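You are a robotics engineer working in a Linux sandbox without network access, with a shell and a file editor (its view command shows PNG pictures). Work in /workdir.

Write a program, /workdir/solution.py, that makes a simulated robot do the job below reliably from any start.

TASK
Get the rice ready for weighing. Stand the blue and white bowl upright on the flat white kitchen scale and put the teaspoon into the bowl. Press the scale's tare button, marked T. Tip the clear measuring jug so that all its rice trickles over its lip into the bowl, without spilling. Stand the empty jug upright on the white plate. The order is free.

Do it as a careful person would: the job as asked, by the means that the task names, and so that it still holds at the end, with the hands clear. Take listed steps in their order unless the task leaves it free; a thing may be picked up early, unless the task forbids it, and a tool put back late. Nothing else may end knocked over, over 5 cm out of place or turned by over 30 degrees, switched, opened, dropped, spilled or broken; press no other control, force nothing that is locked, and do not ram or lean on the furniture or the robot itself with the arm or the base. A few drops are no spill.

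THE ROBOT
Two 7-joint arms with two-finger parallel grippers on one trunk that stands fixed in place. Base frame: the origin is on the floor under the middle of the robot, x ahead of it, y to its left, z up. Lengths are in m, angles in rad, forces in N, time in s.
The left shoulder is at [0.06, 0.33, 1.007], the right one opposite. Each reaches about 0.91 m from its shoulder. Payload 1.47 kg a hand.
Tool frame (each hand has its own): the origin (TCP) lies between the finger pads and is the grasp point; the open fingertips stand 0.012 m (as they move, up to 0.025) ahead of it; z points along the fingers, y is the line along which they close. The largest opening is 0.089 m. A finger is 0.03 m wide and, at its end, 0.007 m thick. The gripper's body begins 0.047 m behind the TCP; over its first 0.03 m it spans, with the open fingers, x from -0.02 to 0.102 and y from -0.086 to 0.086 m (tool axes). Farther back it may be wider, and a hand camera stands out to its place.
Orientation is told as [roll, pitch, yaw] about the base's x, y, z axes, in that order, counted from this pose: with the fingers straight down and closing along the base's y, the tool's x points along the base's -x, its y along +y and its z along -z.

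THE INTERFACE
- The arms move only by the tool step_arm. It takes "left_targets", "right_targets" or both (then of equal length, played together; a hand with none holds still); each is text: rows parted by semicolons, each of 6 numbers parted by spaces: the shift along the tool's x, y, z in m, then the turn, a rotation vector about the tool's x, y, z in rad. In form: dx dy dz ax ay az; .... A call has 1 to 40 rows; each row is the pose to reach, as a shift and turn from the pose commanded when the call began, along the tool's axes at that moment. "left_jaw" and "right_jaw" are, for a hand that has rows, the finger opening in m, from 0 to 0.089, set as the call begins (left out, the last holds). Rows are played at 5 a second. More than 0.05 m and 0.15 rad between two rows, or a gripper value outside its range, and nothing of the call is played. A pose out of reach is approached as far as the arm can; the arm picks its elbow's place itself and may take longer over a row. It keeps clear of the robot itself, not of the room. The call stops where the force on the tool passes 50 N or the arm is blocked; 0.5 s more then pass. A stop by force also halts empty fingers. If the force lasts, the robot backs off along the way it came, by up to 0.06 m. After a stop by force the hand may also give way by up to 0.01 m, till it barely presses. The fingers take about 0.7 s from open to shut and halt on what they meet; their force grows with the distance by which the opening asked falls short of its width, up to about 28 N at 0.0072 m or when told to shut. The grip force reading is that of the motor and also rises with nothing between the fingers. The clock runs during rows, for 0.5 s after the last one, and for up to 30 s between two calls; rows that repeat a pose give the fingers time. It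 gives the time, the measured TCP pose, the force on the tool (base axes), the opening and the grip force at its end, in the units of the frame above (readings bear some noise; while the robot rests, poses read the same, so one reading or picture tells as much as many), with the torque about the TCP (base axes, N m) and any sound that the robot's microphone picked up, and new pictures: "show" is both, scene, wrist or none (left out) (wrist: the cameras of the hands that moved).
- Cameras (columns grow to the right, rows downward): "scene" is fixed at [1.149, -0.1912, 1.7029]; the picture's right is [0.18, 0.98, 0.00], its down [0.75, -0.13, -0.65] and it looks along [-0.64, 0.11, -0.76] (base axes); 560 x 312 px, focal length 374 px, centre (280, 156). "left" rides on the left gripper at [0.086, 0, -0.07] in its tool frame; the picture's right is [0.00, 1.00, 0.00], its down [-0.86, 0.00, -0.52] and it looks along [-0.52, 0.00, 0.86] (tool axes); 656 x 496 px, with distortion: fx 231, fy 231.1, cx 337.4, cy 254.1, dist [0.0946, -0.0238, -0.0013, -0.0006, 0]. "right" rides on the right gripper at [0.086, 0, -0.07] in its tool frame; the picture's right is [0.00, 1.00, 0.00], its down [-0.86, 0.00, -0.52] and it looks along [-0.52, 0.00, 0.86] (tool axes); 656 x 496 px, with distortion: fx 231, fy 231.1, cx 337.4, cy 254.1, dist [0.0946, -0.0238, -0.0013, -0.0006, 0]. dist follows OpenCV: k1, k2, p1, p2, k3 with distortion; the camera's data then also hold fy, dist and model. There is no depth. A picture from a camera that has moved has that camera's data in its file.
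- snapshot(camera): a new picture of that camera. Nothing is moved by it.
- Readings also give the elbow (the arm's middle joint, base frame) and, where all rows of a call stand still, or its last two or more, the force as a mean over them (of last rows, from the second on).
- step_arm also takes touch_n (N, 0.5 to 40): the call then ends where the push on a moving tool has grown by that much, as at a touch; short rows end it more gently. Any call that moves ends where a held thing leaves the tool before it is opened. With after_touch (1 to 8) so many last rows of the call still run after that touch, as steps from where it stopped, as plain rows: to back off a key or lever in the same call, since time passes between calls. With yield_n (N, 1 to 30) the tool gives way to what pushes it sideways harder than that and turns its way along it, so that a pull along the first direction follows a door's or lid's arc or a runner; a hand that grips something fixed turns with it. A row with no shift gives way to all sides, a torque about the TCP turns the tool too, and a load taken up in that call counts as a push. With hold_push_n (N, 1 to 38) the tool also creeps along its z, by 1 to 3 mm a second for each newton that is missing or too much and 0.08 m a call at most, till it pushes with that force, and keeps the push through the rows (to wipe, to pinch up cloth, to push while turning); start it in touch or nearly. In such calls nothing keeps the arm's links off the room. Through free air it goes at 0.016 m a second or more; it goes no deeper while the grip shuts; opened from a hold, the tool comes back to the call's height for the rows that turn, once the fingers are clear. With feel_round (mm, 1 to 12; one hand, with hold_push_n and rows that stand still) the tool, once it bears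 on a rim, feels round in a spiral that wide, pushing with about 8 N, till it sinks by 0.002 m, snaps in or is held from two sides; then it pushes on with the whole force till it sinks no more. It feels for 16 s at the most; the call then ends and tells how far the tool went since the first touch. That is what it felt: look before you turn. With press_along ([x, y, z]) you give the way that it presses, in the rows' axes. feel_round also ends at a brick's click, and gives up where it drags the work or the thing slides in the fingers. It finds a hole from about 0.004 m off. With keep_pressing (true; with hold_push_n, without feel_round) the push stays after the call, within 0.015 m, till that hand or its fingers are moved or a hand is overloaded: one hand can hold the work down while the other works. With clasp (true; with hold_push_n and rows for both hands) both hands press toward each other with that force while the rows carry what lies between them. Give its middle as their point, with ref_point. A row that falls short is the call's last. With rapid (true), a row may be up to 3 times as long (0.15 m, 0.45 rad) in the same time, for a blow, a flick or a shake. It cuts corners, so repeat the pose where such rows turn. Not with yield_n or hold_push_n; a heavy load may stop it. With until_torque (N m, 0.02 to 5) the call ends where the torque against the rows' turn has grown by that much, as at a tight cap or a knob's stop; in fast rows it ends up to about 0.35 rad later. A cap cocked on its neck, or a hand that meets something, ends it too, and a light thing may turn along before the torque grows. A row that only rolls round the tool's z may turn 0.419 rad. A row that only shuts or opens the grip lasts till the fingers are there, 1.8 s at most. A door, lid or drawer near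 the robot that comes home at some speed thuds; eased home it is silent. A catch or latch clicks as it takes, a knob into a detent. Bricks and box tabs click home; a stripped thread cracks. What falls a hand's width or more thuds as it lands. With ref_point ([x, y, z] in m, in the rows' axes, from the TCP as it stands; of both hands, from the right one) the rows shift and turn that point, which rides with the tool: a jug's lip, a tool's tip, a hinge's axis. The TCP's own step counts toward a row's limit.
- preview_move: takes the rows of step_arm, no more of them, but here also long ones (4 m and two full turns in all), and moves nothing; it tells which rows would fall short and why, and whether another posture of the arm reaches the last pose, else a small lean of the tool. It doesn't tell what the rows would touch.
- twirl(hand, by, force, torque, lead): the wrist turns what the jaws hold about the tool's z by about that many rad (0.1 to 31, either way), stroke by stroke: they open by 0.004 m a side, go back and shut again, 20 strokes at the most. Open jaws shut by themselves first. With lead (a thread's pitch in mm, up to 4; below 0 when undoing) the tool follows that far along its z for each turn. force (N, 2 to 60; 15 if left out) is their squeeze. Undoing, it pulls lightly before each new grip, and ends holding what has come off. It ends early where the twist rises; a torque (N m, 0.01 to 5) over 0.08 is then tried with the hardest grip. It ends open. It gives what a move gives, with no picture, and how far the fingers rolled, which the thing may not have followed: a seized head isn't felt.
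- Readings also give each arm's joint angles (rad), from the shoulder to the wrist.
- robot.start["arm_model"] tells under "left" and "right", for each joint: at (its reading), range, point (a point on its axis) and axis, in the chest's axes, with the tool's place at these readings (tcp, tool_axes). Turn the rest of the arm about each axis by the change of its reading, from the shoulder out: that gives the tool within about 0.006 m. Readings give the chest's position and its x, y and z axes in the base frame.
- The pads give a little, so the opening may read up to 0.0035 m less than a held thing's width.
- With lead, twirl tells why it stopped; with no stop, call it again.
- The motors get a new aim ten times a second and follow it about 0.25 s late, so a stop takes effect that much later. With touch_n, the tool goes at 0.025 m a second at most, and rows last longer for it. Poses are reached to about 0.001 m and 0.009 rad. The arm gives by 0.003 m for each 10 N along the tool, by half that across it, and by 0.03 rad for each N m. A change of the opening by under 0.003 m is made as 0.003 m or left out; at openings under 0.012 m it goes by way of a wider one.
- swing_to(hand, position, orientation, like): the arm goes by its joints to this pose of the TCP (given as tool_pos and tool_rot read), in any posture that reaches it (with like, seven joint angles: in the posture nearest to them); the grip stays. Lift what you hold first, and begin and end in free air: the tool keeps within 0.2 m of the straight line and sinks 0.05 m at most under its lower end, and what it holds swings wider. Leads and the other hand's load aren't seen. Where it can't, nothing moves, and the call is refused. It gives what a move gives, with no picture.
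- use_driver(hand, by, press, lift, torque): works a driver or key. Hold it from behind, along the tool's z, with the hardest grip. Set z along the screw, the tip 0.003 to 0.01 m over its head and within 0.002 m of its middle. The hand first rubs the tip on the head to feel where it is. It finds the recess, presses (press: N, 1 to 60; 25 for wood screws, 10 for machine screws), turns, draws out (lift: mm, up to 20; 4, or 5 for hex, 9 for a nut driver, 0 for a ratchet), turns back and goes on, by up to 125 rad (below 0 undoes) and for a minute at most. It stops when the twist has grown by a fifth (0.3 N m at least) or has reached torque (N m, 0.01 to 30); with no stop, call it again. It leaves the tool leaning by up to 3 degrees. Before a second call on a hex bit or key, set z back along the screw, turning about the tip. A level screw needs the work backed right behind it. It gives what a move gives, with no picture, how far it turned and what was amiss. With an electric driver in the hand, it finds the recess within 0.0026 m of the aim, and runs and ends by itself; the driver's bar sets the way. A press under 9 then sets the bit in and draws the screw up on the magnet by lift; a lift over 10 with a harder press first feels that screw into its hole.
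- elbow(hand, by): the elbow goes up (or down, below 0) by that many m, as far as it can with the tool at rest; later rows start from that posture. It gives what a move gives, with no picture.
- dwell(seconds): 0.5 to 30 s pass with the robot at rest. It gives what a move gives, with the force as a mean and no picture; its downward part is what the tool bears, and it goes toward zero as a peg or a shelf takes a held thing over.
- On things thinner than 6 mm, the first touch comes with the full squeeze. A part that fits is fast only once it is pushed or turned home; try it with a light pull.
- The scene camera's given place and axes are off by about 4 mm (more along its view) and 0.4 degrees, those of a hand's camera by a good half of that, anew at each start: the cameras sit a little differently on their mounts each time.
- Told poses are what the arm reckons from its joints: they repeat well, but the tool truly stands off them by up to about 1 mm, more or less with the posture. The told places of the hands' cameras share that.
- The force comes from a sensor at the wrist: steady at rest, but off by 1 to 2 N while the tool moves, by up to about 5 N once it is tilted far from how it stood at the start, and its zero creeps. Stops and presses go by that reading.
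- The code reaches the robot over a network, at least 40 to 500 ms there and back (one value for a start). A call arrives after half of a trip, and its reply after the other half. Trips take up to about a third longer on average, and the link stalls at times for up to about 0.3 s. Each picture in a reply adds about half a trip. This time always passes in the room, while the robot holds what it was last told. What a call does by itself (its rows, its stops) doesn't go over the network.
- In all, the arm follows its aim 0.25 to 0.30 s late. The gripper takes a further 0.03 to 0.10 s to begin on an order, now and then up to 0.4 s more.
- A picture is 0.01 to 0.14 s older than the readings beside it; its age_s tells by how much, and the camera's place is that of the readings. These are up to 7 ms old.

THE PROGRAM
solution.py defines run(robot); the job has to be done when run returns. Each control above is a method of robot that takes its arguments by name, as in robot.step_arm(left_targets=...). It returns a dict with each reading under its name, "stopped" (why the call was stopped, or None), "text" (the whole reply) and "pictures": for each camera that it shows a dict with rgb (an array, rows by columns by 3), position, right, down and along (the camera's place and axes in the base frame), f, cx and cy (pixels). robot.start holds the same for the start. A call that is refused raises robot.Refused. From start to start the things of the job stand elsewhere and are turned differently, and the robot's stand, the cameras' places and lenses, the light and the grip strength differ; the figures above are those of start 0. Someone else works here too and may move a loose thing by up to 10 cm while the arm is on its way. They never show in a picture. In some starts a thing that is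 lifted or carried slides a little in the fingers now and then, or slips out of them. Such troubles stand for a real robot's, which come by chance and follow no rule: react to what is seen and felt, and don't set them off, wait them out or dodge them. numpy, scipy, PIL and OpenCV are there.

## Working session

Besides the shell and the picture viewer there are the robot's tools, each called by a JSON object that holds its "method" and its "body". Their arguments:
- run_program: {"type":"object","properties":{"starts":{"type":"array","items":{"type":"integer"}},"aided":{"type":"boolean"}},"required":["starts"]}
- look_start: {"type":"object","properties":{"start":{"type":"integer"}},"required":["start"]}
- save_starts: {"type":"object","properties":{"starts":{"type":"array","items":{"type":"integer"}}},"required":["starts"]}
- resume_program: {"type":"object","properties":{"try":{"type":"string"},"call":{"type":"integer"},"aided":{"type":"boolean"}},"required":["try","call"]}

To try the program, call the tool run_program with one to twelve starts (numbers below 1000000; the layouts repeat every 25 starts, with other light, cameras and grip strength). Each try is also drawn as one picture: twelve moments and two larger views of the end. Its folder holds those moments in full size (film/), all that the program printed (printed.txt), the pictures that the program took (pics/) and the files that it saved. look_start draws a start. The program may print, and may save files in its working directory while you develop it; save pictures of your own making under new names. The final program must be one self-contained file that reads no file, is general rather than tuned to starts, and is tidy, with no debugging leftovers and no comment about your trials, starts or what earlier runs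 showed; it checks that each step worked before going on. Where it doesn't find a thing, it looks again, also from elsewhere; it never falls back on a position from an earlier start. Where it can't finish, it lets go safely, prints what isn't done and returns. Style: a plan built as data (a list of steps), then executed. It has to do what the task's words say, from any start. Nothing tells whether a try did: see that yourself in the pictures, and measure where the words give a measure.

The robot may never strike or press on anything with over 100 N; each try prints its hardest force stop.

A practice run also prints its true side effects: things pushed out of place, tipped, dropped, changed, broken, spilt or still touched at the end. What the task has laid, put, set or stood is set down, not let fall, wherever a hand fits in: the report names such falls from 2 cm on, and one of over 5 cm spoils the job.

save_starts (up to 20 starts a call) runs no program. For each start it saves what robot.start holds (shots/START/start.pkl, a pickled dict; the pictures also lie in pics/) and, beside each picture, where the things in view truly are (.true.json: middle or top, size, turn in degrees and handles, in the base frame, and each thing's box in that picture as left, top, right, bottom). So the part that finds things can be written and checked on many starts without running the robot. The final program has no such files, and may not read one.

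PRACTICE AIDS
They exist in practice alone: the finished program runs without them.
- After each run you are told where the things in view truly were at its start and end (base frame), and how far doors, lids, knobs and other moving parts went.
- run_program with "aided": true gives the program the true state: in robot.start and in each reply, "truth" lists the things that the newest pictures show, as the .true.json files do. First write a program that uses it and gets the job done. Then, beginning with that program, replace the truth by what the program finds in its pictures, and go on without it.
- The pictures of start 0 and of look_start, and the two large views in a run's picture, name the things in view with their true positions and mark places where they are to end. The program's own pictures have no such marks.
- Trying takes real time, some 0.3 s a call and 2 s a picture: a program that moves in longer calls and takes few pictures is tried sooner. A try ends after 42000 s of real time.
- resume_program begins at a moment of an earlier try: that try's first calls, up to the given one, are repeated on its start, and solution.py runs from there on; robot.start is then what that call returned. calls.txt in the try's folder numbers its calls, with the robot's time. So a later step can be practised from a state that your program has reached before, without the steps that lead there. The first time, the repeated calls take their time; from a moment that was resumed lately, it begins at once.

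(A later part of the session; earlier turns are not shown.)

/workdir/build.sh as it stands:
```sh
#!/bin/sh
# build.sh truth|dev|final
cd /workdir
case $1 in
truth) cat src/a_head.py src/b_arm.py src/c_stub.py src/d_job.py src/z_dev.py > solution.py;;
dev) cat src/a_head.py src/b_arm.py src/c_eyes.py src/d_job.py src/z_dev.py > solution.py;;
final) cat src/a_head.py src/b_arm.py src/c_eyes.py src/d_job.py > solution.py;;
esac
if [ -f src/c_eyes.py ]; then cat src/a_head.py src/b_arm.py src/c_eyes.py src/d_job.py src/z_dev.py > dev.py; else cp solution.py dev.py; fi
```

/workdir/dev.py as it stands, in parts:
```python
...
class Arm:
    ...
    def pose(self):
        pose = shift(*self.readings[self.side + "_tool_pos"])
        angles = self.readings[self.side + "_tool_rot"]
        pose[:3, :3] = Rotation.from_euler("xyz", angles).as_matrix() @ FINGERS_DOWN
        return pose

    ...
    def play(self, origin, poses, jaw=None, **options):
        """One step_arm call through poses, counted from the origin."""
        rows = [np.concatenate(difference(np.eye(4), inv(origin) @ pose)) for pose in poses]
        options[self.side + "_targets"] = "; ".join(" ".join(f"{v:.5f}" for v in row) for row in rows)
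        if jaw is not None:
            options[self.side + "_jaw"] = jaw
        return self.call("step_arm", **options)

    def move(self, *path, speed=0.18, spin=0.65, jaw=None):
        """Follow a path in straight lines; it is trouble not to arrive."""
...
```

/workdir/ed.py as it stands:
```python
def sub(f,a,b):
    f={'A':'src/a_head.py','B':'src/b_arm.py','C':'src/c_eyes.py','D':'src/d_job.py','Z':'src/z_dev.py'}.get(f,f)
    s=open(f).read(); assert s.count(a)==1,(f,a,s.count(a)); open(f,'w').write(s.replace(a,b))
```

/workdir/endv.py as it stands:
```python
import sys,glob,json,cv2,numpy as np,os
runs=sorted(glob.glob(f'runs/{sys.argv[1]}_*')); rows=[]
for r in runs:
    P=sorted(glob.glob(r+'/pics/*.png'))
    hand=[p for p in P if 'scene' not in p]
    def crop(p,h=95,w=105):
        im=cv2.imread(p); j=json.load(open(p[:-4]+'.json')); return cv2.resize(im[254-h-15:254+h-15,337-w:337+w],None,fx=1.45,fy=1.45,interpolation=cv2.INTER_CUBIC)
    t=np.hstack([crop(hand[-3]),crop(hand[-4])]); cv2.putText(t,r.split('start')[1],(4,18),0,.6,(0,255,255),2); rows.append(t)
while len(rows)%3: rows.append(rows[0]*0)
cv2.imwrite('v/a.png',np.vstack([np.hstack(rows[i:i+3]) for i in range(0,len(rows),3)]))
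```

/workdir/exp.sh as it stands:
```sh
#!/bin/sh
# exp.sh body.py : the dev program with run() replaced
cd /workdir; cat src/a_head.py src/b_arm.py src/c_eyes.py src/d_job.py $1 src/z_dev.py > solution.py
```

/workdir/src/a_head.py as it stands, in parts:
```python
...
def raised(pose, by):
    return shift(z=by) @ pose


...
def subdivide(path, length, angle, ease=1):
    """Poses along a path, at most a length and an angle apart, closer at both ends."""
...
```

```bash
cd /workdir; for r in runs/026_*; do echo == $r; grep -h "free_spoon/\(move\|feel\)" $r/trace.txt | cut -c1-110,190-330 | head -12; done
```

```text
== runs/026_start11
116.7 l move_spoon/free_spoon/move p[0.4773, 0.13, 0.8029] f[-0.4, 0.1, -1.0] m[-0.05, -0.13, -0.03] g0.0 q[0.
118.3 l move_spoon/free_spoon/feel p[0.4768, 0.1302, 0.7878] f[-0.4, 0.2, -0.6] m[-0.05, -0.09, -0.04] g0.0 q[rce on the tool changed by as much as was asked; the commanded pose now lies on the row's line"] spoon [0.486, 0.085, 0.767] y87.0 t3 inhand 
120.9 l move_spoon/free_spoon/move p[0.4165, 0.1302, 0.7866] f[-0.4, 0.2, -0.9] m[-0.04, -0.11, -0.03] g0.0 q[ inhand [ 0.046 -0.027  0.054]
122.3 l move_spoon/free_spoon/move p[0.4165, 0.1301, 0.8163] f[-0.5, 0.3, -1.1] m[-0.05, -0.14, -0.04] g0.0 q[
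== runs/026_start14
158.2 l move_spoon/free_spoon/move p[0.7068, 0.137, 0.8034] f[-0.1, 0.4, 0.1] m[-0.03, 0.02, -0.04] g0.0 q[0.0
160.2 l move_spoon/free_spoon/feel p[0.7072, 0.1374, 0.7876] f[-0.1, 0.2, 0.5] m[0.02, 0.01, -0.02] g0.0 q[0.0e on the tool changed by as much as was asked; the commanded pose now lies on the row's line"] spoon [0.664, 0.126, 0.767] y-2.0 t6 inhand [-
163.1 l move_spoon/free_spoon/move p[0.7069, 0.1972, 0.7866] f[0.0, -0.1, 0.2] m[0.03, 0.03, -0.05] g0.0 q[-0.inhand [-0.053  0.019  0.047]
164.7 l move_spoon/free_spoon/move p[0.7058, 0.1966, 0.8162] f[0.0, 0.0, 0.2] m[0.01, 0.05, -0.06] g0.0 q[-0.0
196.9 l move_spoon/free_spoon/move p[0.7053, 0.1498, 0.8076] f[0.2, 0.0, 0.4] m[0.02, 0.03, 0.0] g0.0 q[0.3, 0
198.7 l move_spoon/free_spoon/feel p[0.705, 0.1496, 0.794] f[0.1, 0.1, 0.8] m[0.0, 0.03, 0.01] g0.0 q[0.31, 0.the tool changed by as much as was asked; the commanded pose now lies on the row's line"] spoon [0.666, 0.139, 0.767] y11.0 t0 inhand [-0.02 
201.5 l move_spoon/free_spoon/move p[0.7054, 0.2094, 0.7928] f[-0.1, 0.1, 0.3] m[0.01, 0.0, 0.0] g0.0 q[0.2, 0
203.2 l move_spoon/free_spoon/move p[0.7052, 0.2102, 0.8228] f[-0.2, 0.0, 0.3] m[0.02, -0.02, 0.0] g0.0 q[0.21
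232.0 l move_spoon/free_spoon/move p[0.7072, 0.1457, 0.8075] f[0.0, -0.2, 0.6] m[0.03, 0.02, 0.01] g0.0 q[0.3,
233.8 l move_spoon/free_spoon/feel p[0.7071, 0.1463, 0.7946] f[0.0, 0.0, 1.4] m[0.0, 0.05, 0.0] g0.0 q[0.29, 0 the tool changed by as much as was asked; the commanded pose now lies on the row's line"] spoon [0.666, 0.138, 0.767] y11.0 t3 inhand [-0.01
236.7 l move_spoon/free_spoon/move p[0.7076, 0.2059, 0.7947] f[0.2, -0.1, 2.5] m[0.0, 0.02, 0.0] g0.0 q[0.19, d [-0.02  -0.043  0.017]
238.3 l move_spoon/free_spoon/move p[0.7076, 0.2057, 0.8241] f[0.2, 0.0, 0.5] m[0.01, 0.04, 0.0] g0.0 q[0.19, nd [-0.02  -0.051  0.045]
== runs/026_start16
137.8 l move_spoon/free_spoon/move p[0.587, 0.0914, 0.8073] f[0.0, -0.2, -0.2] m[0.03, 0.0, 0.0] g0.0 q[0.43, 
139.4 l move_spoon/free_spoon/feel p[0.5866, 0.0914, 0.7903] f[0.1, -0.3, 0.5] m[0.03, 0.01, 0.0] g0.0 q[0.44, on the tool changed by as much as was asked; the commanded pose now lies on the row's line"] 
142.0 l move_spoon/free_spoon/move p[0.5265, 0.0921, 0.7902] f[0.7, -0.2, 1.9] m[0.06, -0.04, 0.0] g0.0 q[0.52 inhand [0.046 0.008 0.025]
143.4 l move_spoon/free_spoon/move p[0.5266, 0.0915, 0.8195] f[0.0, -0.1, -0.3] m[0.02, -0.01, -0.01] g0.0 q[0t18 inhand [ 0.047 -0.     0.054]
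== runs/026_start18
142.1 l move_spoon/free_spoon/move p[0.4775, 0.1677, 0.8022] f[0.1, 0.2, -0.3] m[-0.03, 0.0, -0.01] g0.0 q[0.3
143.7 l move_spoon/free_spoon/feel p[0.4789, 0.1675, 0.7896] f[0.2, 0.2, 0.1] m[-0.03, 0.01, 0.01] g0.0 q[0.3,on the tool changed by as much as was asked; the commanded pose now lies on the row's line"] spoon [0.489, 0.127, 0.767] y89.0 t7 inhand [0.0
146.4 l move_spoon/free_spoon/move p[0.4183, 0.1676, 0.789] f[0.3, 0.1, 0.0] m[-0.04, 0.05, 0.01] g0.0 q[0.35,nd [ 0.05  -0.023  0.054]
147.9 l move_spoon/free_spoon/move p[0.4182, 0.168, 0.8186] f[-0.2, 0.0, -0.5] m[-0.02, -0.06, 0.01] g0.0 q[0.
171.9 l move_spoon/free_spoon/move p[0.476, 0.1696, 0.8074] f[0.1, -0.3, -0.3] m[0.03, 0.01, 0.01] g0.0 q[0.39
173.5 l move_spoon/free_spoon/feel p[0.4762, 0.1691, 0.7924] f[0.3, 0.2, -0.4] m[-0.03, 0.04, 0.01] g0.0 q[0.4ce on the tool changed by as much as was asked; the commanded pose now lies on the row's line"] spoon [0.48, 0.125, 0.767] y94.0 t18 inhand [
176.2 l move_spoon/free_spoon/move p[0.4159, 0.1699, 0.7912] f[0.2, 0.3, -0.2] m[-0.05, 0.05, 0.01] g0.0 q[0.413 inhand [ 0.052 -0.036  0.035]
177.7 l move_spoon/free_spoon/move p[0.4159, 0.1699, 0.8214] f[0.3, 0.2, -0.8] m[-0.03, 0.02, 0.0] g0.0 q[0.46
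== runs/026_start23
142.6 l move_spoon/free_spoon/move p[0.4769, 0.0333, 0.802] f[0.1, 0.4, -0.4] m[-0.06, 0.01, -0.03] g0.0 q[0.6
144.6 l move_spoon/free_spoon/feel p[0.4767, 0.0344, 0.7887] f[0.4, 0.0, 0.3] m[-0.02, 0.1, 0.01] g0.0 q[0.62, on the tool changed by as much as was asked; the commanded pose now lies on the row's line"] spoon [0.487, 0.078, 0.767] y-88.0 t5 inhand [-
147.6 l move_spoon/free_spoon/move p[0.4161, 0.0335, 0.7883] f[0.6, 0.0, 0.1] m[-0.02, 0.12, 0.01] g0.0 q[0.69nhand [-0.051 -0.032  0.062]
149.4 l move_spoon/free_spoon/move p[0.416, 0.0337, 0.8173] f[0.3, -0.3, -0.2] m[0.01, 0.05, 0.03] g0.0 q[0.68
185.8 l move_spoon/free_spoon/move p[0.4712, 0.0439, 0.8027] f[0.3, 0.1, -0.1] m[-0.03, 0.06, 0.0] g0.0 q[0.62
187.5 l move_spoon/free_spoon/feel p[0.4725, 0.0443, 0.7944] f[0.2, -0.1, 0.5] m[-0.02, 0.02, -0.01] g0.0 q[0.rce on the tool changed by as much as was asked; the commanded pose now lies on the row's line"] spoon [0.487, 0.078, 0.767] y-91.0 t10 inhan
190.5 l move_spoon/free_spoon/move p[0.4125, 0.0439, 0.7938] f[0.7, 0.1, 0.4] m[-0.02, 0.15, 0.0] g0.0 q[0.67,hand [-0.04  -0.03   0.068]
192.3 l move_spoon/free_spoon/move p[0.4123, 0.0439, 0.8237] f[0.3, 0.1, 0.3] m[-0.03, 0.1, 0.0] g0.0 q[0.67, 
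248.1 l move_spoon/free_spoon/move p[0.4713, 0.0354, 0.8029] f[0.4, 0.2, -0.1] m[-0.04, 0.07, -0.02] g0.0 q[0.
250.0 l move_spoon/free_spoon/feel p[0.4706, 0.0347, 0.7876] f[0.0, 0.3, 1.1] m[-0.04, 0.04, -0.03] g0.0 q[0.6e on the tool changed by as much as was asked; the commanded pose now lies on the row's line"] spoon [0.484, 0.08, 0.767] y-91.0 t8 inhand [-
253.0 l move_spoon/free_spoon/move p[0.4113, 0.0348, 0.7876] f[0.1, 0.3, 0.2] m[-0.03, 0.07, -0.02] g0.0 q[0.6nhand [-0.039 -0.025  0.054]
255.6 l move_spoon/free_spoon/move p[0.4109, 0.0348, 0.8176] f[0.0, 0.0, 0.0] m[-0.01, 0.05, 0.0] g0.0 q[0.68,
== runs/026_start3
140.4 l move_spoon/free_spoon/move p[0.7059, 0.1836, 0.8026] f[-0.4, 0.8, 0.1] m[-0.08, -0.02, 0.04] g0.0 q[-0
142.0 l move_spoon/free_spoon/feel p[0.7072, 0.1843, 0.7884] f[0.1, 0.5, 1.1] m[0.0, 0.01, -0.01] g0.0 q[-0.03 on the tool changed by as much as was asked; the commanded pose now lies on the row's line"] spoon [0.665, 0.175, 0.767] y-3.0 t3 inhand [-0
144.6 l move_spoon/free_spoon/move p[0.7069, 0.2448, 0.7872] f[-0.3, 0.1, 0.6] m[0.06, -0.02, 0.03] g0.0 q[-0.hand [-0.059  0.02   0.048]
146.1 l move_spoon/free_spoon/move p[0.7067, 0.2452, 0.8174] f[0.0, 0.1, 0.5] m[0.03, 0.02, 0.0] g0.0 q[-0.12,
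172.6 l move_spoon/free_spoon/move p[0.7051, 0.1921, 0.805] f[-0.2, 0.0, 0.2] m[0.01, -0.02, 0.02] g0.0 q[0.01
174.3 l move_spoon/free_spoon/feel p[0.7054, 0.191, 0.7897] f[-0.3, 0.0, 0.3] m[0.01, -0.03, 0.02] g0.0 q[0.01e on the tool changed by as much as was asked; the commanded pose now lies on the row's line"] spoon [0.663, 0.182, 0.767] y4.0 t16 inhand [-
176.9 l move_spoon/free_spoon/move p[0.7051, 0.252, 0.7893] f[-0.5, 0.3, 0.1] m[-0.03, -0.06, 0.03] g0.0 q[-0.nhand [-0.056  0.025  0.044]
178.4 l move_spoon/free_spoon/move p[0.7056, 0.252, 0.8192] f[-0.1, -0.1, 0.1] m[0.03, 0.0, 0.01] g0.0 q[-0.08
204.9 l move_spoon/free_spoon/move p[0.7074, 0.2017, 0.8069] f[0.1, 0.0, -0.2] m[0.0, 0.0, 0.0] g0.0 q[0.22, 0
206.5 l move_spoon/free_spoon/feel p[0.7085, 0.2007, 0.7943] f[-0.4, -0.2, 0.9] m[-0.02, -0.01, 0.0] g0.0 q[0.rce on the tool changed by as much as was asked; the commanded pose now lies on the row's line"] 
209.3 l move_spoon/free_spoon/move p[0.7079, 0.2608, 0.7943] f[0.4, -0.3, 2.6] m[0.0, -0.09, 0.01] g0.0 q[0.12and [-0.018 -0.047  0.015]
210.8 l move_spoon/free_spoon/move p[0.7081, 0.2606, 0.8238] f[-0.1, 0.1, -0.4] m[-0.02, -0.04, 0.0] g0.0 q[0.
== runs/026_start7
120.3 l move_spoon/free_spoon/move p[0.4752, 0.1832, 0.8023] f[-0.3, -0.3, -1.4] m[0.06, -0.16, 0.02] g0.0 q[0
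121.9 l move_spoon/free_spoon/feel p[0.4754, 0.1837, 0.7882] f[-0.4, 0.3, -1.0] m[0.0, -0.24, -0.04] g0.0 q[0.ce on the tool changed by as much as was asked; the commanded pose now lies on the row's line"] 
124.5 l move_spoon/free_spoon/move p[0.4149, 0.1833, 0.7874] f[0.0, -0.3, -1.7] m[0.07, -0.17, 0.02] g0.0 q[0.nhand [ 0.055 -0.023  0.052]
126.0 l move_spoon/free_spoon/move p[0.4144, 0.1833, 0.8175] f[-0.3, 0.0, -1.7] m[0.04, -0.2, -0.02] g0.0 q[0.
== runs/026_start9
113.7 l move_spoon/free_spoon/move p[0.5759, 0.0489, 0.8027] f[0.4, -0.6, -0.1] m[0.12, -0.02, 0.07] g0.0 q[0.
115.1 l move_spoon/free_spoon/feel p[0.5758, 0.0487, 0.7923] f[0.2, -0.1, -0.1] m[0.08, -0.03, 0.02] g0.0 q[0.rce on the tool changed by as much as was asked; the commanded pose now lies on the row's line"] spoon [0.59, 0.008, 0.767] y94.0 t0 inhand [
117.7 l move_spoon/free_spoon/move p[0.5158, 0.0487, 0.7925] f[0.5, -0.5, 0.1] m[0.11, 0.01, 0.06] g0.0 q[0.62hand [ 0.043 -0.032  0.068]
119.1 l move_spoon/free_spoon/move p[0.5158, 0.0485, 0.8219] f[0.5, -0.3, -0.4] m[0.1, -0.03, 0.05] g0.0 q[0.6
164.2 l move_spoon/free_spoon/move p[0.5742, 0.055, 0.8026] f[-0.1, -0.5, 0.2] m[0.11, -0.03, 0.06] g0.0 q[0.6
165.9 l move_spoon/free_spoon/feel p[0.5735, 0.0537, 0.7882] f[0.2, -0.1, 0.3] m[0.08, -0.02, 0.03] g0.0 q[0.5rce on the tool changed by as much as was asked; the commanded pose now lies on the row's line"] 
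169.3 l move_spoon/free_spoon/move p[0.5143, 0.0537, 0.7872] f[0.3, 0.1, 0.1] m[0.06, 0.0, 0.0] g0.0 q[0.64, 0hand [ 0.041 -0.034  0.064]
170.7 l move_spoon/free_spoon/move p[0.5141, 0.0546, 0.817] f[0.2, -0.4, 0.0] m[0.11, -0.02, 0.04] g0.0 q[0.64
196.2 l move_spoon/free_spoon/move p[0.5777, 0.0559, 0.8076] f[0.2, 0.3, 0.3] m[-0.02, 0.04, -0.02] g0.0 q[0.4
197.9 l move_spoon/free_spoon/feel p[0.5772, 0.056, 0.7923] f[0.0, -0.1, 0.8] m[0.04, 0.03, -0.01] g0.0 q[0.47ce on the tool changed by as much as was asked; the commanded pose now lies on the row's line"] spoon [0.584, 0.011, 0.767] y103.0 t15 inhand
200.5 l move_spoon/free_spoon/move p[0.5169, 0.056, 0.7925] f[1.0, 0.0, 2.4] m[-0.03, 0.01, -0.02] g0.0 q[0.54nhand [ 0.037 -0.021  0.032]
201.9 l move_spoon/free_spoon/move p[0.5174, 0.0562, 0.8216] f[0.3, -0.1, 0.2] m[0.05, 0.04, -0.02] g0.0 q[0.58 inhand [ 0.037 -0.012  0.06 ]
```

```bash
cd /workdir; python3 - <<'E'
from ed import sub
sub('B','''    def set_jaw(self, opening):''','''    def wipe(self, target, force):
        """Slide along to a pose, pressing down with a force."""
        poses = [self.pose] * 8 + subdivide([self.pose, target], 0.004, 0.05)
        self.play(self.pose, poses, hold_push_n=force, press_along=(-Z @ self.pose[:3, :3]).tolist())

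    def set_jaw(self, opening):''')
sub('D','''        arm.move(pull @ raised(arm.pose, -0.001), speed=0.04)
''','''        arm.wipe(pull @ arm.pose, force=4.0)
''')
E
./exp.sh hem.py
```

```text
(no output)
```

{"method": "run_program", "body": {"starts": [14,18,23,9], "aided": true}}

```text
start 14: the program ran to its end; ended at 228 s after 122 calls; force stops 0; side effects: none; picture: runs/027_start14/film.png
truly, at the start (base frame, m): cereal bowl middle [0.5, 0.434, 0.794], turned -44.0 degrees; kitchen scale pan top [0.652, 0.02, 0.778], turned 90.0 degrees; teaspoon middle [0.447, -0.216, 0.767], turned -78.0 degrees; kitchen scale tare button middle [0.756, 0.075, 0.779], slid to -0.0 (shut 0.0, open 0.002); measuring jug middle [0.694, -0.184, 0.832], turned 12.0 degrees; side plate middle [0.672, -0.405, 0.77], turned 4.0 degrees
truly, at the end (base frame, m): cereal bowl middle [0.653, 0.016, 0.812], turned -84.0 degrees; kitchen scale pan top [0.652, 0.019, 0.778], turned 90.0 degrees; teaspoon middle [0.671, -0.002, 0.824], turned 135.0 degrees; kitchen scale tare button middle [0.756, 0.074, 0.779], slid to -0.0 (shut 0.0, open 0.002); measuring jug middle [0.694, -0.184, 0.832], turned 12.0 degrees; side plate middle [0.672, -0.405, 0.77], turned 4.0 degrees
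truly, parts that move: kitchen scale tare button slides from 0 (shut) to 2 (open) mm: -0 at the start, -0 to -0 on the way, -0 at the end
stand the bowl on the scale True [-0.004  0.108  0.007] -2.0 
put the teaspoon into the bowl: the spoon does not show where it was seen
put the teaspoon into the bowl True [ 0.003 -0.02   0.064] 135.0 freed

start 18: the program ran to its end; ended at 183 s after 120 calls; force stops 0; side effects: none; picture: runs/027_start18/film.png
truly, at the start (base frame, m): cereal bowl middle [0.426, 0.366, 0.794], turned -173.0 degrees; kitchen scale pan top [0.602, 0.12, 0.778], turned 90.0 degrees; teaspoon middle [0.423, 0.132, 0.767], turned 177.0 degrees; kitchen scale tare button middle [0.706, 0.175, 0.779], slid to -0.0 (shut 0.0, open 0.002); measuring jug middle [0.52, -0.071, 0.832], turned 12.0 degrees; side plate middle [0.54, -0.304, 0.77], turned 16.0 degrees; kitchen scale middle [0.62, 0.12, 0.769], turned 90.0 degrees
truly, at the end (base frame, m): cereal bowl middle [0.604, 0.117, 0.812], turned 159.0 degrees; kitchen scale pan top [0.602, 0.12, 0.778], turned 90.0 degrees; teaspoon middle [0.621, 0.099, 0.824], turned 136.0 degrees; kitchen scale tare button middle [0.706, 0.175, 0.779], slid to -0.0 (shut 0.0, open 0.002); measuring jug middle [0.52, -0.071, 0.832], turned 12.0 degrees; side plate middle [0.54, -0.304, 0.77], turned 16.0 degrees
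truly, parts that move: kitchen scale tare button slides from 0 (shut) to 2 (open) mm: -0 at the start, -0 to -0 on the way, -0 at the end
stand the bowl on the scale True [-0.023  0.109  0.007] -1.0 
put the teaspoon into the bowl: the spoon does not show where it was seen
put the teaspoon into the bowl True [ 0.    -0.02   0.064] 136.0 freed

start 23: the program ran to its end; ended at 217 s after 111 calls; force stops 0; side effects: none; picture: runs/027_start23/film.png
truly, at the start (base frame, m): cereal bowl middle [0.537, 0.333, 0.794], turned 172.0 degrees; kitchen scale pan top [0.602, 0.07, 0.778], turned 90.0 degrees; teaspoon middle [0.439, 0.016, 0.767], turned -94.0 degrees; kitchen scale tare button middle [0.706, 0.125, 0.779], slid to -0.0 (shut 0.0, open 0.002); measuring jug middle [0.495, -0.135, 0.832], turned -176.0 degrees; side plate middle [0.608, -0.374, 0.77], turned 14.0 degrees
truly, at the end (base frame, m): cereal bowl middle [0.605, 0.068, 0.812], turned 146.0 degrees; kitchen scale pan top [0.603, 0.07, 0.778], turned 90.0 degrees; teaspoon middle [0.617, 0.045, 0.825], turned 120.0 degrees; kitchen scale tare button middle [0.707, 0.125, 0.779], slid to -0.0 (shut 0.0, open 0.002); measuring jug middle [0.495, -0.135, 0.832], turned -176.0 degrees; side plate middle [0.608, -0.374, 0.77], turned 14.0 degrees
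truly, parts that move: kitchen scale tare button slides from 0 (shut) to 2 (open) mm: -0 at the start, -0 to -0 on the way, -0 at the end
stand the bowl on the scale True [-0.133  0.008  0.007] -88.0 
put the teaspoon into the bowl True [-0.004 -0.025  0.065] 120.0 freed

start 9: the program ran to its end; ended at 163 s after 111 calls; force stops 0; side effects: none; picture: runs/027_start9/film.png
truly, at the start (base frame, m): cereal bowl middle [0.654, 0.281, 0.794], turned 68.0 degrees; kitchen scale pan top [0.702, 0.02, 0.778], turned 90.0 degrees; teaspoon middle [0.547, -0.026, 0.767], turned 105.0 degrees; kitchen scale tare button middle [0.806, 0.075, 0.779], slid to -0.0 (shut 0.0, open 0.002); measuring jug middle [0.716, -0.17, 0.832], turned 23.0 degrees; side plate middle [0.676, -0.425, 0.77], turned -117.0 degrees
truly, at the end (base frame, m): cereal bowl middle [0.706, 0.018, 0.812], turned 46.0 degrees; kitchen scale pan top [0.703, 0.02, 0.778], turned 90.0 degrees; teaspoon middle [0.728, 0.001, 0.826], turned 125.0 degrees; kitchen scale tare button middle [0.807, 0.075, 0.779], slid to -0.0 (shut 0.0, open 0.002); measuring jug middle [0.716, -0.17, 0.832], turned 23.0 degrees; side plate middle [0.676, -0.425, 0.77], turned -117.0 degrees
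truly, parts that move: kitchen scale tare button slides from 0 (shut) to 2 (open) mm: -0 at the start, -0 to -0 on the way, -0 at the end
stand the bowl on the scale True [-0.132 -0.008  0.007] 93.0 
put the teaspoon into the bowl True [ 0.007 -0.018  0.066] 125.0 freed
```

```bash
cd /workdir; for r in runs/027_*; do echo == $r; grep -h "free_spoon/\(move\|feel\|wipe\)\|^##\|REFUSED" $r/trace.txt | sed 's/ m\[.*q\[[^]]*\]//' | cut -c1-330 | head -22; done
```

```text
== runs/027_start14
## stand the bowl on the scale True [-0.004  0.108  0.007] -2.0 
## put the teaspoon into the bowl: the spoon does not show where it was seen
162.1 l move_spoon/free_spoon/move p[0.7059, 0.1375, 0.8025] f[0.0, 0.4, 0.4]  
164.1 l move_spoon/free_spoon/feel p[0.7069, 0.1371, 0.7878] f[0.0, 0.2, 0.3] ["stopped in row 5 (left hand): the force on the tool changed by as much as was asked; the commanded pose now lies on the row's line"] spoon [0.664, 0.127, 0.767] y-2.0 t3 inhand [-0.044 -0.014  0.015]
169.5 l move_spoon/free_spoon/wipe p[0.7065, 0.1943, 0.7876] f[-0.1, -1.8, 4.5]  spoon [0.663, 0.184, 0.767] y-2.0 t4 inhand [-0.045 -0.014  0.015]
171.2 l move_spoon/free_spoon/move p[0.7061, 0.1975, 0.8147] f[0.1, 0.2, 0.3]  spoon [0.662, 0.183, 0.767] y-2.0 t18 inhand [-0.046 -0.03   0.037]
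## put the teaspoon into the bowl True [ 0.003 -0.02   0.064] 135.0 freed
== runs/027_start18
## stand the bowl on the scale True [-0.023  0.109  0.007] -1.0 
## put the teaspoon into the bowl: the spoon does not show where it was seen
127.0 l move_spoon/free_spoon/move p[0.6376, 0.238, 0.8024] f[-0.6, -0.4, -0.2]  
128.7 l move_spoon/free_spoon/feel p[0.6384, 0.2387, 0.7886] f[-0.6, -0.2, -0.1] ["stopped in row 5 (left hand): the force on the tool changed by as much as was asked; the commanded pose now lies on the row's line"] spoon [0.598, 0.228, 0.767] y-1.0 t0 inhand [-0.042 -0.018  0.013]
134.0 l move_spoon/free_spoon/wipe p[0.6387, 0.2984, 0.7878] f[-0.8, -0.3, 3.8]  spoon [0.597, 0.287, 0.767] y0.0 t3 inhand [-0.043 -0.017  0.012]
135.4 l move_spoon/free_spoon/move p[0.6384, 0.2981, 0.816] f[-0.6, -0.5, -0.4]  spoon [0.596, 0.286, 0.767] y0.0 t0 inhand [-0.044 -0.037  0.032]
## put the teaspoon into the bowl True [ 0.    -0.02   0.064] 136.0 freed
== runs/027_start23
## stand the bowl on the scale True [-0.133  0.008  0.007] -88.0 
143.4 l move_spoon/free_spoon/move p[0.4777, 0.0352, 0.8029] f[0.5, -0.1, -0.3]  
145.4 l move_spoon/free_spoon/feel p[0.4774, 0.0344, 0.788] f[0.2, -0.3, 0.0] ["stopped in row 5 (left hand): the force on the tool changed by as much as was asked; the commanded pose now lies on the row's line"] spoon [0.487, 0.079, 0.767] y-88.0 t5 inhand [-0.045  0.01   0.02 ]
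151.0 l move_spoon/free_spoon/wipe p[0.4188, 0.0341, 0.7869] f[2.1, -0.2, 3.4]  spoon [0.427, 0.079, 0.767] y-88.0 t4 inhand [-0.045  0.01   0.018]
152.8 l move_spoon/free_spoon/move p[0.4176, 0.0345, 0.8151] f[0.5, -0.1, 0.0]  
## put the teaspoon into the bowl True [-0.004 -0.025  0.065] 120.0 freed
== runs/027_start9
## stand the bowl on the scale True [-0.132 -0.008  0.007] 93.0 
112.5 l move_spoon/free_spoon/move p[0.5766, 0.0533, 0.8028] f[0.3, -0.2, 0.1]  
114.0 l move_spoon/free_spoon/feel p[0.5752, 0.0532, 0.7903] f[0.3, -0.2, 0.5] ["stopped in row 4 (left hand): the force on the tool changed by as much as was asked; the commanded pose now lies on the row's line"] 
119.2 l move_spoon/free_spoon/wipe p[0.5158, 0.0519, 0.7858] f[1.2, 0.0, 3.7]  spoon [0.539, 0.006, 0.769] y96.0 t36 inhand [ 0.046 -0.004  0.028]
120.6 l move_spoon/free_spoon/move p[0.5154, 0.0538, 0.8138] f[0.3, 0.1, -0.1]  spoon [0.541, 0.007, 0.767] y97.0 t13 inhand [0.047 0.015 0.051]
## put the teaspoon into the bowl True [ 0.007 -0.018  0.066] 125.0 freed
```

```bash
cd /workdir; ./build.sh final; cp solution.py final_v3.py; rm -rf src_v5; cp -r src src_v5; awk 'length>120' solution.py | wc -l; python3 -m pyflakes solution.py 2>&1 | head; python3 -c "import ast;ast.parse(open('solution.py').read())"; wc -l solution.py; grep -n "open(\|pickle\|truth" solution.py
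```

```text
0
python3.13: No module named pyflakes
1230 solution.py
863:    def pull_into_the_open(self):
1067:        arm, there, pull = way.arm, self.where["spoon"] @ way.hold, self.pull_into_the_open()
```

{"method": "run_program", "body": {"starts": [4000,4001,4002,4003,4004,4005,4006,4007,4008,4009,4010,4011]}}

```text
start 4000: the program ran to its end; ended at 247 s after 156 calls; force stops 0; side effects: none; picture: runs/028_start4000/film.png
truly, at the start (base frame, m): cereal bowl middle [0.538, 0.262, 0.794], turned -125.0 degrees; kitchen scale pan top [0.702, 0.02, 0.778], turned 90.0 degrees; teaspoon middle [0.528, -0.198, 0.767], turned 90.0 degrees; kitchen scale tare button middle [0.806, 0.075, 0.779], slid to -0.0 (shut 0.0, open 0.002); measuring jug middle [0.685, -0.2, 0.832], turned 180.0 degrees; side plate middle [0.623, -0.416, 0.77], turned 60.0 degrees
truly, at the end (base frame, m): cereal bowl middle [0.701, 0.029, 0.812], turned -107.0 degrees; kitchen scale pan top [0.703, 0.018, 0.778], turned 90.0 degrees; teaspoon middle [0.722, 0.008, 0.826], turned 135.0 degrees; kitchen scale tare button middle [0.807, 0.074, 0.779], slid to -0.0 (shut 0.0, open 0.002); measuring jug middle [0.612, -0.407, 0.839], turned 151.0 degrees; side plate middle [0.623, -0.416, 0.77], turned 60.0 degrees
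truly, parts that move: kitchen scale tare button slides from 0 (shut) to 2 (open) mm: -0 at the start, -0 to 2 on the way, -0 at the end
put the teaspoon into the bowl: the spoon is not in the fingers

start 4001: the program ran to its end; ended at 238 s after 153 calls; force stops 0; side effects: none; picture: runs/028_start4001/film.png
truly, at the start (base frame, m): cereal bowl middle [0.62, 0.404, 0.794], turned -91.0 degrees; kitchen scale pan top [0.652, 0.07, 0.778], turned 90.0 degrees; teaspoon middle [0.454, 0.229, 0.767], turned -106.0 degrees; kitchen scale tare button middle [0.756, 0.125, 0.779], slid to -0.0 (shut 0.0, open 0.002); measuring jug middle [0.667, -0.124, 0.832], turned 158.0 degrees; side plate middle [0.679, -0.38, 0.77], turned -88.0 degrees; kitchen scale middle [0.67, 0.07, 0.769], turned 90.0 degrees
truly, at the end (base frame, m): cereal bowl middle [0.656, 0.069, 0.812], turned -122.0 degrees; kitchen scale pan top [0.652, 0.07, 0.778], turned 90.0 degrees; teaspoon middle [0.668, 0.046, 0.824], turned 119.0 degrees; kitchen scale tare button middle [0.756, 0.125, 0.779], slid to -0.0 (shut 0.0, open 0.002); measuring jug middle [0.668, -0.375, 0.839], turned 148.0 degrees; side plate middle [0.679, -0.38, 0.77], turned -88.0 degrees
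truly, parts that move: kitchen scale tare button slides from 0 (shut) to 2 (open) mm: -0 at the start, -0 to 1.9 on the way, -0 at the end
put the teaspoon into the bowl: stopped in row 7 (left hand): the held thing left the tool; the commanded pose is now the measured one

start 4002: the program ran to its end; ended at 215 s after 133 calls; force stops 0; side effects: none; picture: runs/028_start4002/film.png
truly, at the start (base frame, m): cereal bowl middle [0.524, 0.483, 0.794], turned -122.0 degrees; kitchen scale pan top [0.652, 0.07, 0.778], turned 90.0 degrees; teaspoon middle [0.503, 0.109, 0.767], turned 75.0 degrees; kitchen scale tare button middle [0.756, 0.125, 0.779], slid to -0.0 (shut 0.0, open 0.002); measuring jug middle [0.635, -0.15, 0.832], turned 180.0 degrees; side plate middle [0.617, -0.375, 0.77], turned 161.0 degrees
truly, at the end (base frame, m): cereal bowl middle [0.657, 0.069, 0.812], turned -164.0 degrees; kitchen scale pan top [0.652, 0.07, 0.778], turned 90.0 degrees; teaspoon middle [0.675, 0.051, 0.824], turned 135.0 degrees; kitchen scale tare button middle [0.756, 0.125, 0.779], slid to -0.0 (shut 0.0, open 0.002); measuring jug middle [0.604, -0.369, 0.839], turned 148.0 degrees; side plate middle [0.617, -0.375, 0.77], turned 160.0 degrees
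truly, parts that move: kitchen scale tare button slides from 0 (shut) to 2 (open) mm: -0 at the start, -0 to 2 on the way, -0 at the end

start 4003: the program ran to its end; ended at 236 s after 151 calls; force stops 0; side effects: none; picture: runs/028_start4003/film.png
truly, at the start (base frame, m): cereal bowl middle [0.598, 0.45, 0.794], turned 167.0 degrees; kitchen scale pan top [0.652, 0.07, 0.778], turned 90.0 degrees; teaspoon middle [0.492, -0.004, 0.767], turned -81.0 degrees; kitchen scale tare button middle [0.756, 0.125, 0.779], slid to -0.0 (shut 0.0, open 0.002); measuring jug middle [0.698, -0.131, 0.832], turned 7.0 degrees; side plate middle [0.504, -0.335, 0.77], turned -98.0 degrees
truly, at the end (base frame, m): cereal bowl middle [0.657, 0.07, 0.812], turned 129.0 degrees; kitchen scale pan top [0.652, 0.07, 0.778], turned 90.0 degrees; teaspoon middle [0.669, 0.048, 0.824], turned 120.0 degrees; kitchen scale tare button middle [0.756, 0.125, 0.779], slid to -0.0 (shut 0.0, open 0.002); measuring jug middle [0.491, -0.33, 0.839], turned 157.0 degrees; side plate middle [0.504, -0.335, 0.77], turned -98.0 degrees
truly, parts that move: kitchen scale tare button slides from 0 (shut) to 2 (open) mm: -0 at the start, -0 to 2 on the way, -0 at the end

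start 4004: the program ran to its end; ended at 275 s after 151 calls; force stops 0; side effects: none; picture: runs/028_start4004/film.png
truly, at the start (base frame, m): cereal bowl middle [0.507, 0.409, 0.794], turned -37.0 degrees; kitchen scale pan top [0.602, 0.02, 0.778], turned 90.0 degrees; teaspoon middle [0.401, -0.014, 0.767], turned 56.0 degrees; kitchen scale tare button middle [0.706, 0.075, 0.779], slid to -0.0 (shut 0.0, open 0.002); measuring jug middle [0.624, -0.182, 0.832], turned -137.0 degrees; side plate middle [0.566, -0.448, 0.77], turned 83.0 degrees
truly, at the end (base frame, m): cereal bowl middle [0.607, 0.02, 0.812], turned -77.0 degrees; kitchen scale pan top [0.602, 0.02, 0.778], turned 90.0 degrees; teaspoon middle [0.62, -0.002, 0.824], turned 121.0 degrees; kitchen scale tare button middle [0.706, 0.075, 0.779], slid to -0.0 (shut 0.0, open 0.002); measuring jug middle [0.551, -0.448, 0.839], turned 168.0 degrees; side plate middle [0.566, -0.448, 0.77], turned 83.0 degrees
truly, parts that move: kitchen scale tare button slides from 0 (shut) to 2 (open) mm: -0 at the start, -0 to 2 on the way, -0 at the end

start 4005: the program ran to its end; ended at 269 s after 168 calls; force stops 0; side effects: none; picture: runs/028_start4005/film.png
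truly, at the start (base frame, m): cereal bowl middle [0.632, 0.49, 0.794], turned -4.0 degrees; kitchen scale pan top [0.702, 0.12, 0.778], turned 90.0 degrees; teaspoon middle [0.518, 0.231, 0.767], turned 93.0 degrees; kitchen scale tare button middle [0.806, 0.175, 0.779], slid to -0.0 (shut 0.0, open 0.002); measuring jug middle [0.554, -0.093, 0.832], turned -12.0 degrees; side plate middle [0.598, -0.323, 0.77], turned 177.0 degrees
truly, at the end (base frame, m): cereal bowl middle [0.704, 0.121, 0.812], turned -37.0 degrees; kitchen scale pan top [0.702, 0.12, 0.778], turned 90.0 degrees; teaspoon middle [0.721, 0.102, 0.824], turned 135.0 degrees; kitchen scale tare button middle [0.806, 0.175, 0.779], slid to -0.0 (shut 0.0, open 0.002); measuring jug middle [0.589, -0.327, 0.839], turned 148.0 degrees; side plate middle [0.598, -0.323, 0.77], turned 177.0 degrees
truly, parts that move: kitchen scale tare button slides from 0 (shut) to 2 (open) mm: -0 at the start, -0 to 2 on the way, -0 at the end
put the teaspoon into the bowl: the spoon does not show where it was seen

start 4006: the program ran to its end; ended at 263 s after 154 calls; force stops 0; side effects: none; picture: runs/028_start4006/film.png
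truly, at the start (base frame, m): cereal bowl middle [0.572, 0.206, 0.794], turned -178.0 degrees; kitchen scale pan top [0.652, 0.02, 0.778], turned 90.0 degrees; teaspoon middle [0.449, 0.201, 0.767], turned -103.0 degrees; kitchen scale tare button middle [0.756, 0.075, 0.779], slid to -0.0 (shut 0.0, open 0.002); measuring jug middle [0.588, -0.186, 0.832], turned -9.0 degrees; side plate middle [0.652, -0.428, 0.77], turned -95.0 degrees
truly, at the end (base frame, m): cereal bowl middle [0.656, 0.019, 0.812], turned 168.0 degrees; kitchen scale pan top [0.652, 0.02, 0.778], turned 90.0 degrees; teaspoon middle [0.669, -0.005, 0.825], turned 120.0 degrees; kitchen scale tare button middle [0.756, 0.075, 0.779], slid to -0.0 (shut 0.0, open 0.002); measuring jug middle [0.638, -0.425, 0.839], turned 150.0 degrees; side plate middle [0.652, -0.428, 0.77], turned -95.0 degrees
truly, parts that move: kitchen scale tare button slides from 0 (shut) to 2 (open) mm: -0 at the start, -0 to 2 on the way, -0 at the end

start 4007: the program ran to its end; ended at 225 s after 147 calls; force stops 0; side effects: none; picture: runs/028_start4007/film.png
truly, at the start (base frame, m): cereal bowl middle [0.495, 0.333, 0.794], turned 46.0 degrees; kitchen scale pan top [0.602, 0.12, 0.778], turned 90.0 degrees; teaspoon middle [0.419, -0.073, 0.767], turned -178.0 degrees; kitchen scale tare button middle [0.706, 0.175, 0.779], slid to -0.0 (shut 0.0, open 0.002); measuring jug middle [0.604, -0.061, 0.832], turned -171.0 degrees; side plate middle [0.562, -0.304, 0.77], turned -5.0 degrees; kitchen scale middle [0.62, 0.12, 0.769], turned 90.0 degrees
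truly, at the end (base frame, m): cereal bowl middle [0.605, 0.118, 0.812], turned 19.0 degrees; kitchen scale pan top [0.602, 0.12, 0.778], turned 90.0 degrees; teaspoon middle [0.626, 0.104, 0.824], turned 150.0 degrees; kitchen scale tare button middle [0.706, 0.175, 0.779], slid to -0.0 (shut 0.0, open 0.002); measuring jug middle [0.549, -0.307, 0.839], turned 158.0 degrees; side plate middle [0.562, -0.304, 0.77], turned -5.0 degrees
truly, parts that move: kitchen scale tare button slides from 0 (shut) to 2 (open) mm: -0 at the start, -0 to 1.3 on the way, -0 at the end
stand the bowl on the scale: the bowl does not show where it was seen

start 4008: the program ran to its end; ended at 337 s after 180 calls; force stops 0; side effects: none; picture: runs/028_start4008/film.png
truly, at the start (base frame, m): cereal bowl middle [0.535, 0.523, 0.794], turned -176.0 degrees; kitchen scale pan top [0.652, 0.12, 0.778], turned 90.0 degrees; teaspoon middle [0.458, -0.052, 0.767], turned -22.0 degrees; kitchen scale tare button middle [0.756, 0.175, 0.779], slid to -0.0 (shut 0.0, open 0.002); measuring jug middle [0.635, -0.1, 0.832], turned 180.0 degrees; side plate middle [0.625, -0.324, 0.77], turned 77.0 degrees
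truly, at the end (base frame, m): cereal bowl middle [0.654, 0.119, 0.812], turned 143.0 degrees; kitchen scale pan top [0.652, 0.12, 0.778], turned 90.0 degrees; teaspoon middle [0.667, 0.092, 0.825], turned 139.0 degrees; kitchen scale tare button middle [0.756, 0.175, 0.779], slid to -0.0 (shut 0.0, open 0.002); measuring jug middle [0.611, -0.323, 0.839], turned 150.0 degrees; side plate middle [0.625, -0.324, 0.77], turned 77.0 degrees
truly, parts that move: kitchen scale tare button slides from 0 (shut) to 2 (open) mm: -0 at the start, -0 to 1.9 on the way, -0 at the end
put the teaspoon into the bowl: stopped in row 8 (left hand): the held thing left the tool; the commanded pose is now the measured one
put the teaspoon into the bowl: stopped in row 5 (left hand): the held thing left the tool; the commanded pose is now the measured one

start 4009: the program ran to its end; ended at 275 s after 156 calls; force stops 0; side effects: none; picture: runs/028_start4009/film.png
truly, at the start (base frame, m): cereal bowl middle [0.654, 0.281, 0.794], turned 68.0 degrees; kitchen scale pan top [0.702, 0.02, 0.778], turned 90.0 degrees; teaspoon middle [0.547, -0.026, 0.767], turned 105.0 degrees; kitchen scale tare button middle [0.806, 0.075, 0.779], slid to -0.0 (shut 0.0, open 0.002); measuring jug middle [0.716, -0.171, 0.832], turned 23.0 degrees; side plate middle [0.676, -0.425, 0.77], turned -117.0 degrees
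truly, at the end (base frame, m): cereal bowl middle [0.704, 0.018, 0.812], turned 47.0 degrees; kitchen scale pan top [0.702, 0.02, 0.778], turned 90.0 degrees; teaspoon middle [0.721, -0.001, 0.824], turned 135.0 degrees; kitchen scale tare button middle [0.806, 0.075, 0.779], slid to -0.0 (shut 0.0, open 0.002); measuring jug middle [0.663, -0.419, 0.839], turned 150.0 degrees; side plate middle [0.676, -0.425, 0.77], turned -117.0 degrees
truly, parts that move: kitchen scale tare button slides from 0 (shut) to 2 (open) mm: -0 at the start, -0 to 1.2 on the way, -0 at the end

start 4010: the program ran to its end; ended at 276 s after 168 calls; force stops 0; side effects: none; picture: runs/028_start4010/film.png
truly, at the start (base frame, m): cereal bowl middle [0.544, 0.388, 0.794], turned -86.0 degrees; kitchen scale pan top [0.602, 0.02, 0.778], turned 90.0 degrees; teaspoon middle [0.413, 0.016, 0.767], turned 156.0 degrees; kitchen scale tare button middle [0.706, 0.075, 0.779], slid to -0.0 (shut 0.0, open 0.002); measuring jug middle [0.514, -0.22, 0.832], turned 1.0 degrees; side plate middle [0.544, -0.417, 0.77], turned -171.0 degrees
truly, at the end (base frame, m): cereal bowl middle [0.607, 0.022, 0.812], turned -114.0 degrees; kitchen scale pan top [0.602, 0.02, 0.778], turned 90.0 degrees; teaspoon middle [0.619, 0.0, 0.824], turned 120.0 degrees; kitchen scale tare button middle [0.706, 0.075, 0.779], slid to -0.0 (shut 0.0, open 0.002); measuring jug middle [0.533, -0.412, 0.839], turned 145.0 degrees; side plate middle [0.544, -0.417, 0.77], turned -171.0 degrees
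truly, parts that move: kitchen scale tare button slides from 0 (shut) to 2 (open) mm: -0 at the start, -0 to 2 on the way, -0 at the end
stand the bowl on the scale: the bowl is not in the fingers

start 4011: the program ran to its end; ended at 309 s after 170 calls; force stops 0; side effects: none; picture: runs/028_start4011/film.png
truly, at the start (base frame, m): cereal bowl middle [0.495, 0.418, 0.794], turned -35.0 degrees; kitchen scale pan top [0.602, 0.07, 0.778], turned 90.0 degrees; teaspoon middle [0.431, 0.211, 0.767], turned -36.0 degrees; kitchen scale tare button middle [0.706, 0.125, 0.779], slid to -0.0 (shut 0.0, open 0.002); measuring jug middle [0.496, -0.147, 0.832], turned 10.0 degrees; side plate middle [0.625, -0.406, 0.77], turned 178.0 degrees; kitchen scale middle [0.62, 0.07, 0.769], turned 90.0 degrees
truly, at the end (base frame, m): cereal bowl middle [0.605, 0.067, 0.812], turned -79.0 degrees; kitchen scale pan top [0.602, 0.07, 0.778], turned 90.0 degrees; teaspoon middle [0.618, 0.044, 0.824], turned 120.0 degrees; kitchen scale tare button middle [0.706, 0.125, 0.779], slid to -0.0 (shut 0.0, open 0.002); measuring jug middle [0.61, -0.401, 0.839], turned 150.0 degrees; side plate middle [0.625, -0.406, 0.77], turned 178.0 degrees
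truly, parts that move: kitchen scale tare button slides from 0 (shut) to 2 (open) mm: -0 at the start, -0 to 1.9 on the way, -0 at the end
stand the bowl on the scale: the bowl is not in the fingers
```

```bash
cd /workdir; python3 disp.py 028; cp v/a.png v/disp028.png; python3 endv.py 028; cp v/a.png v/end028.png
```

```text
(no output)
```

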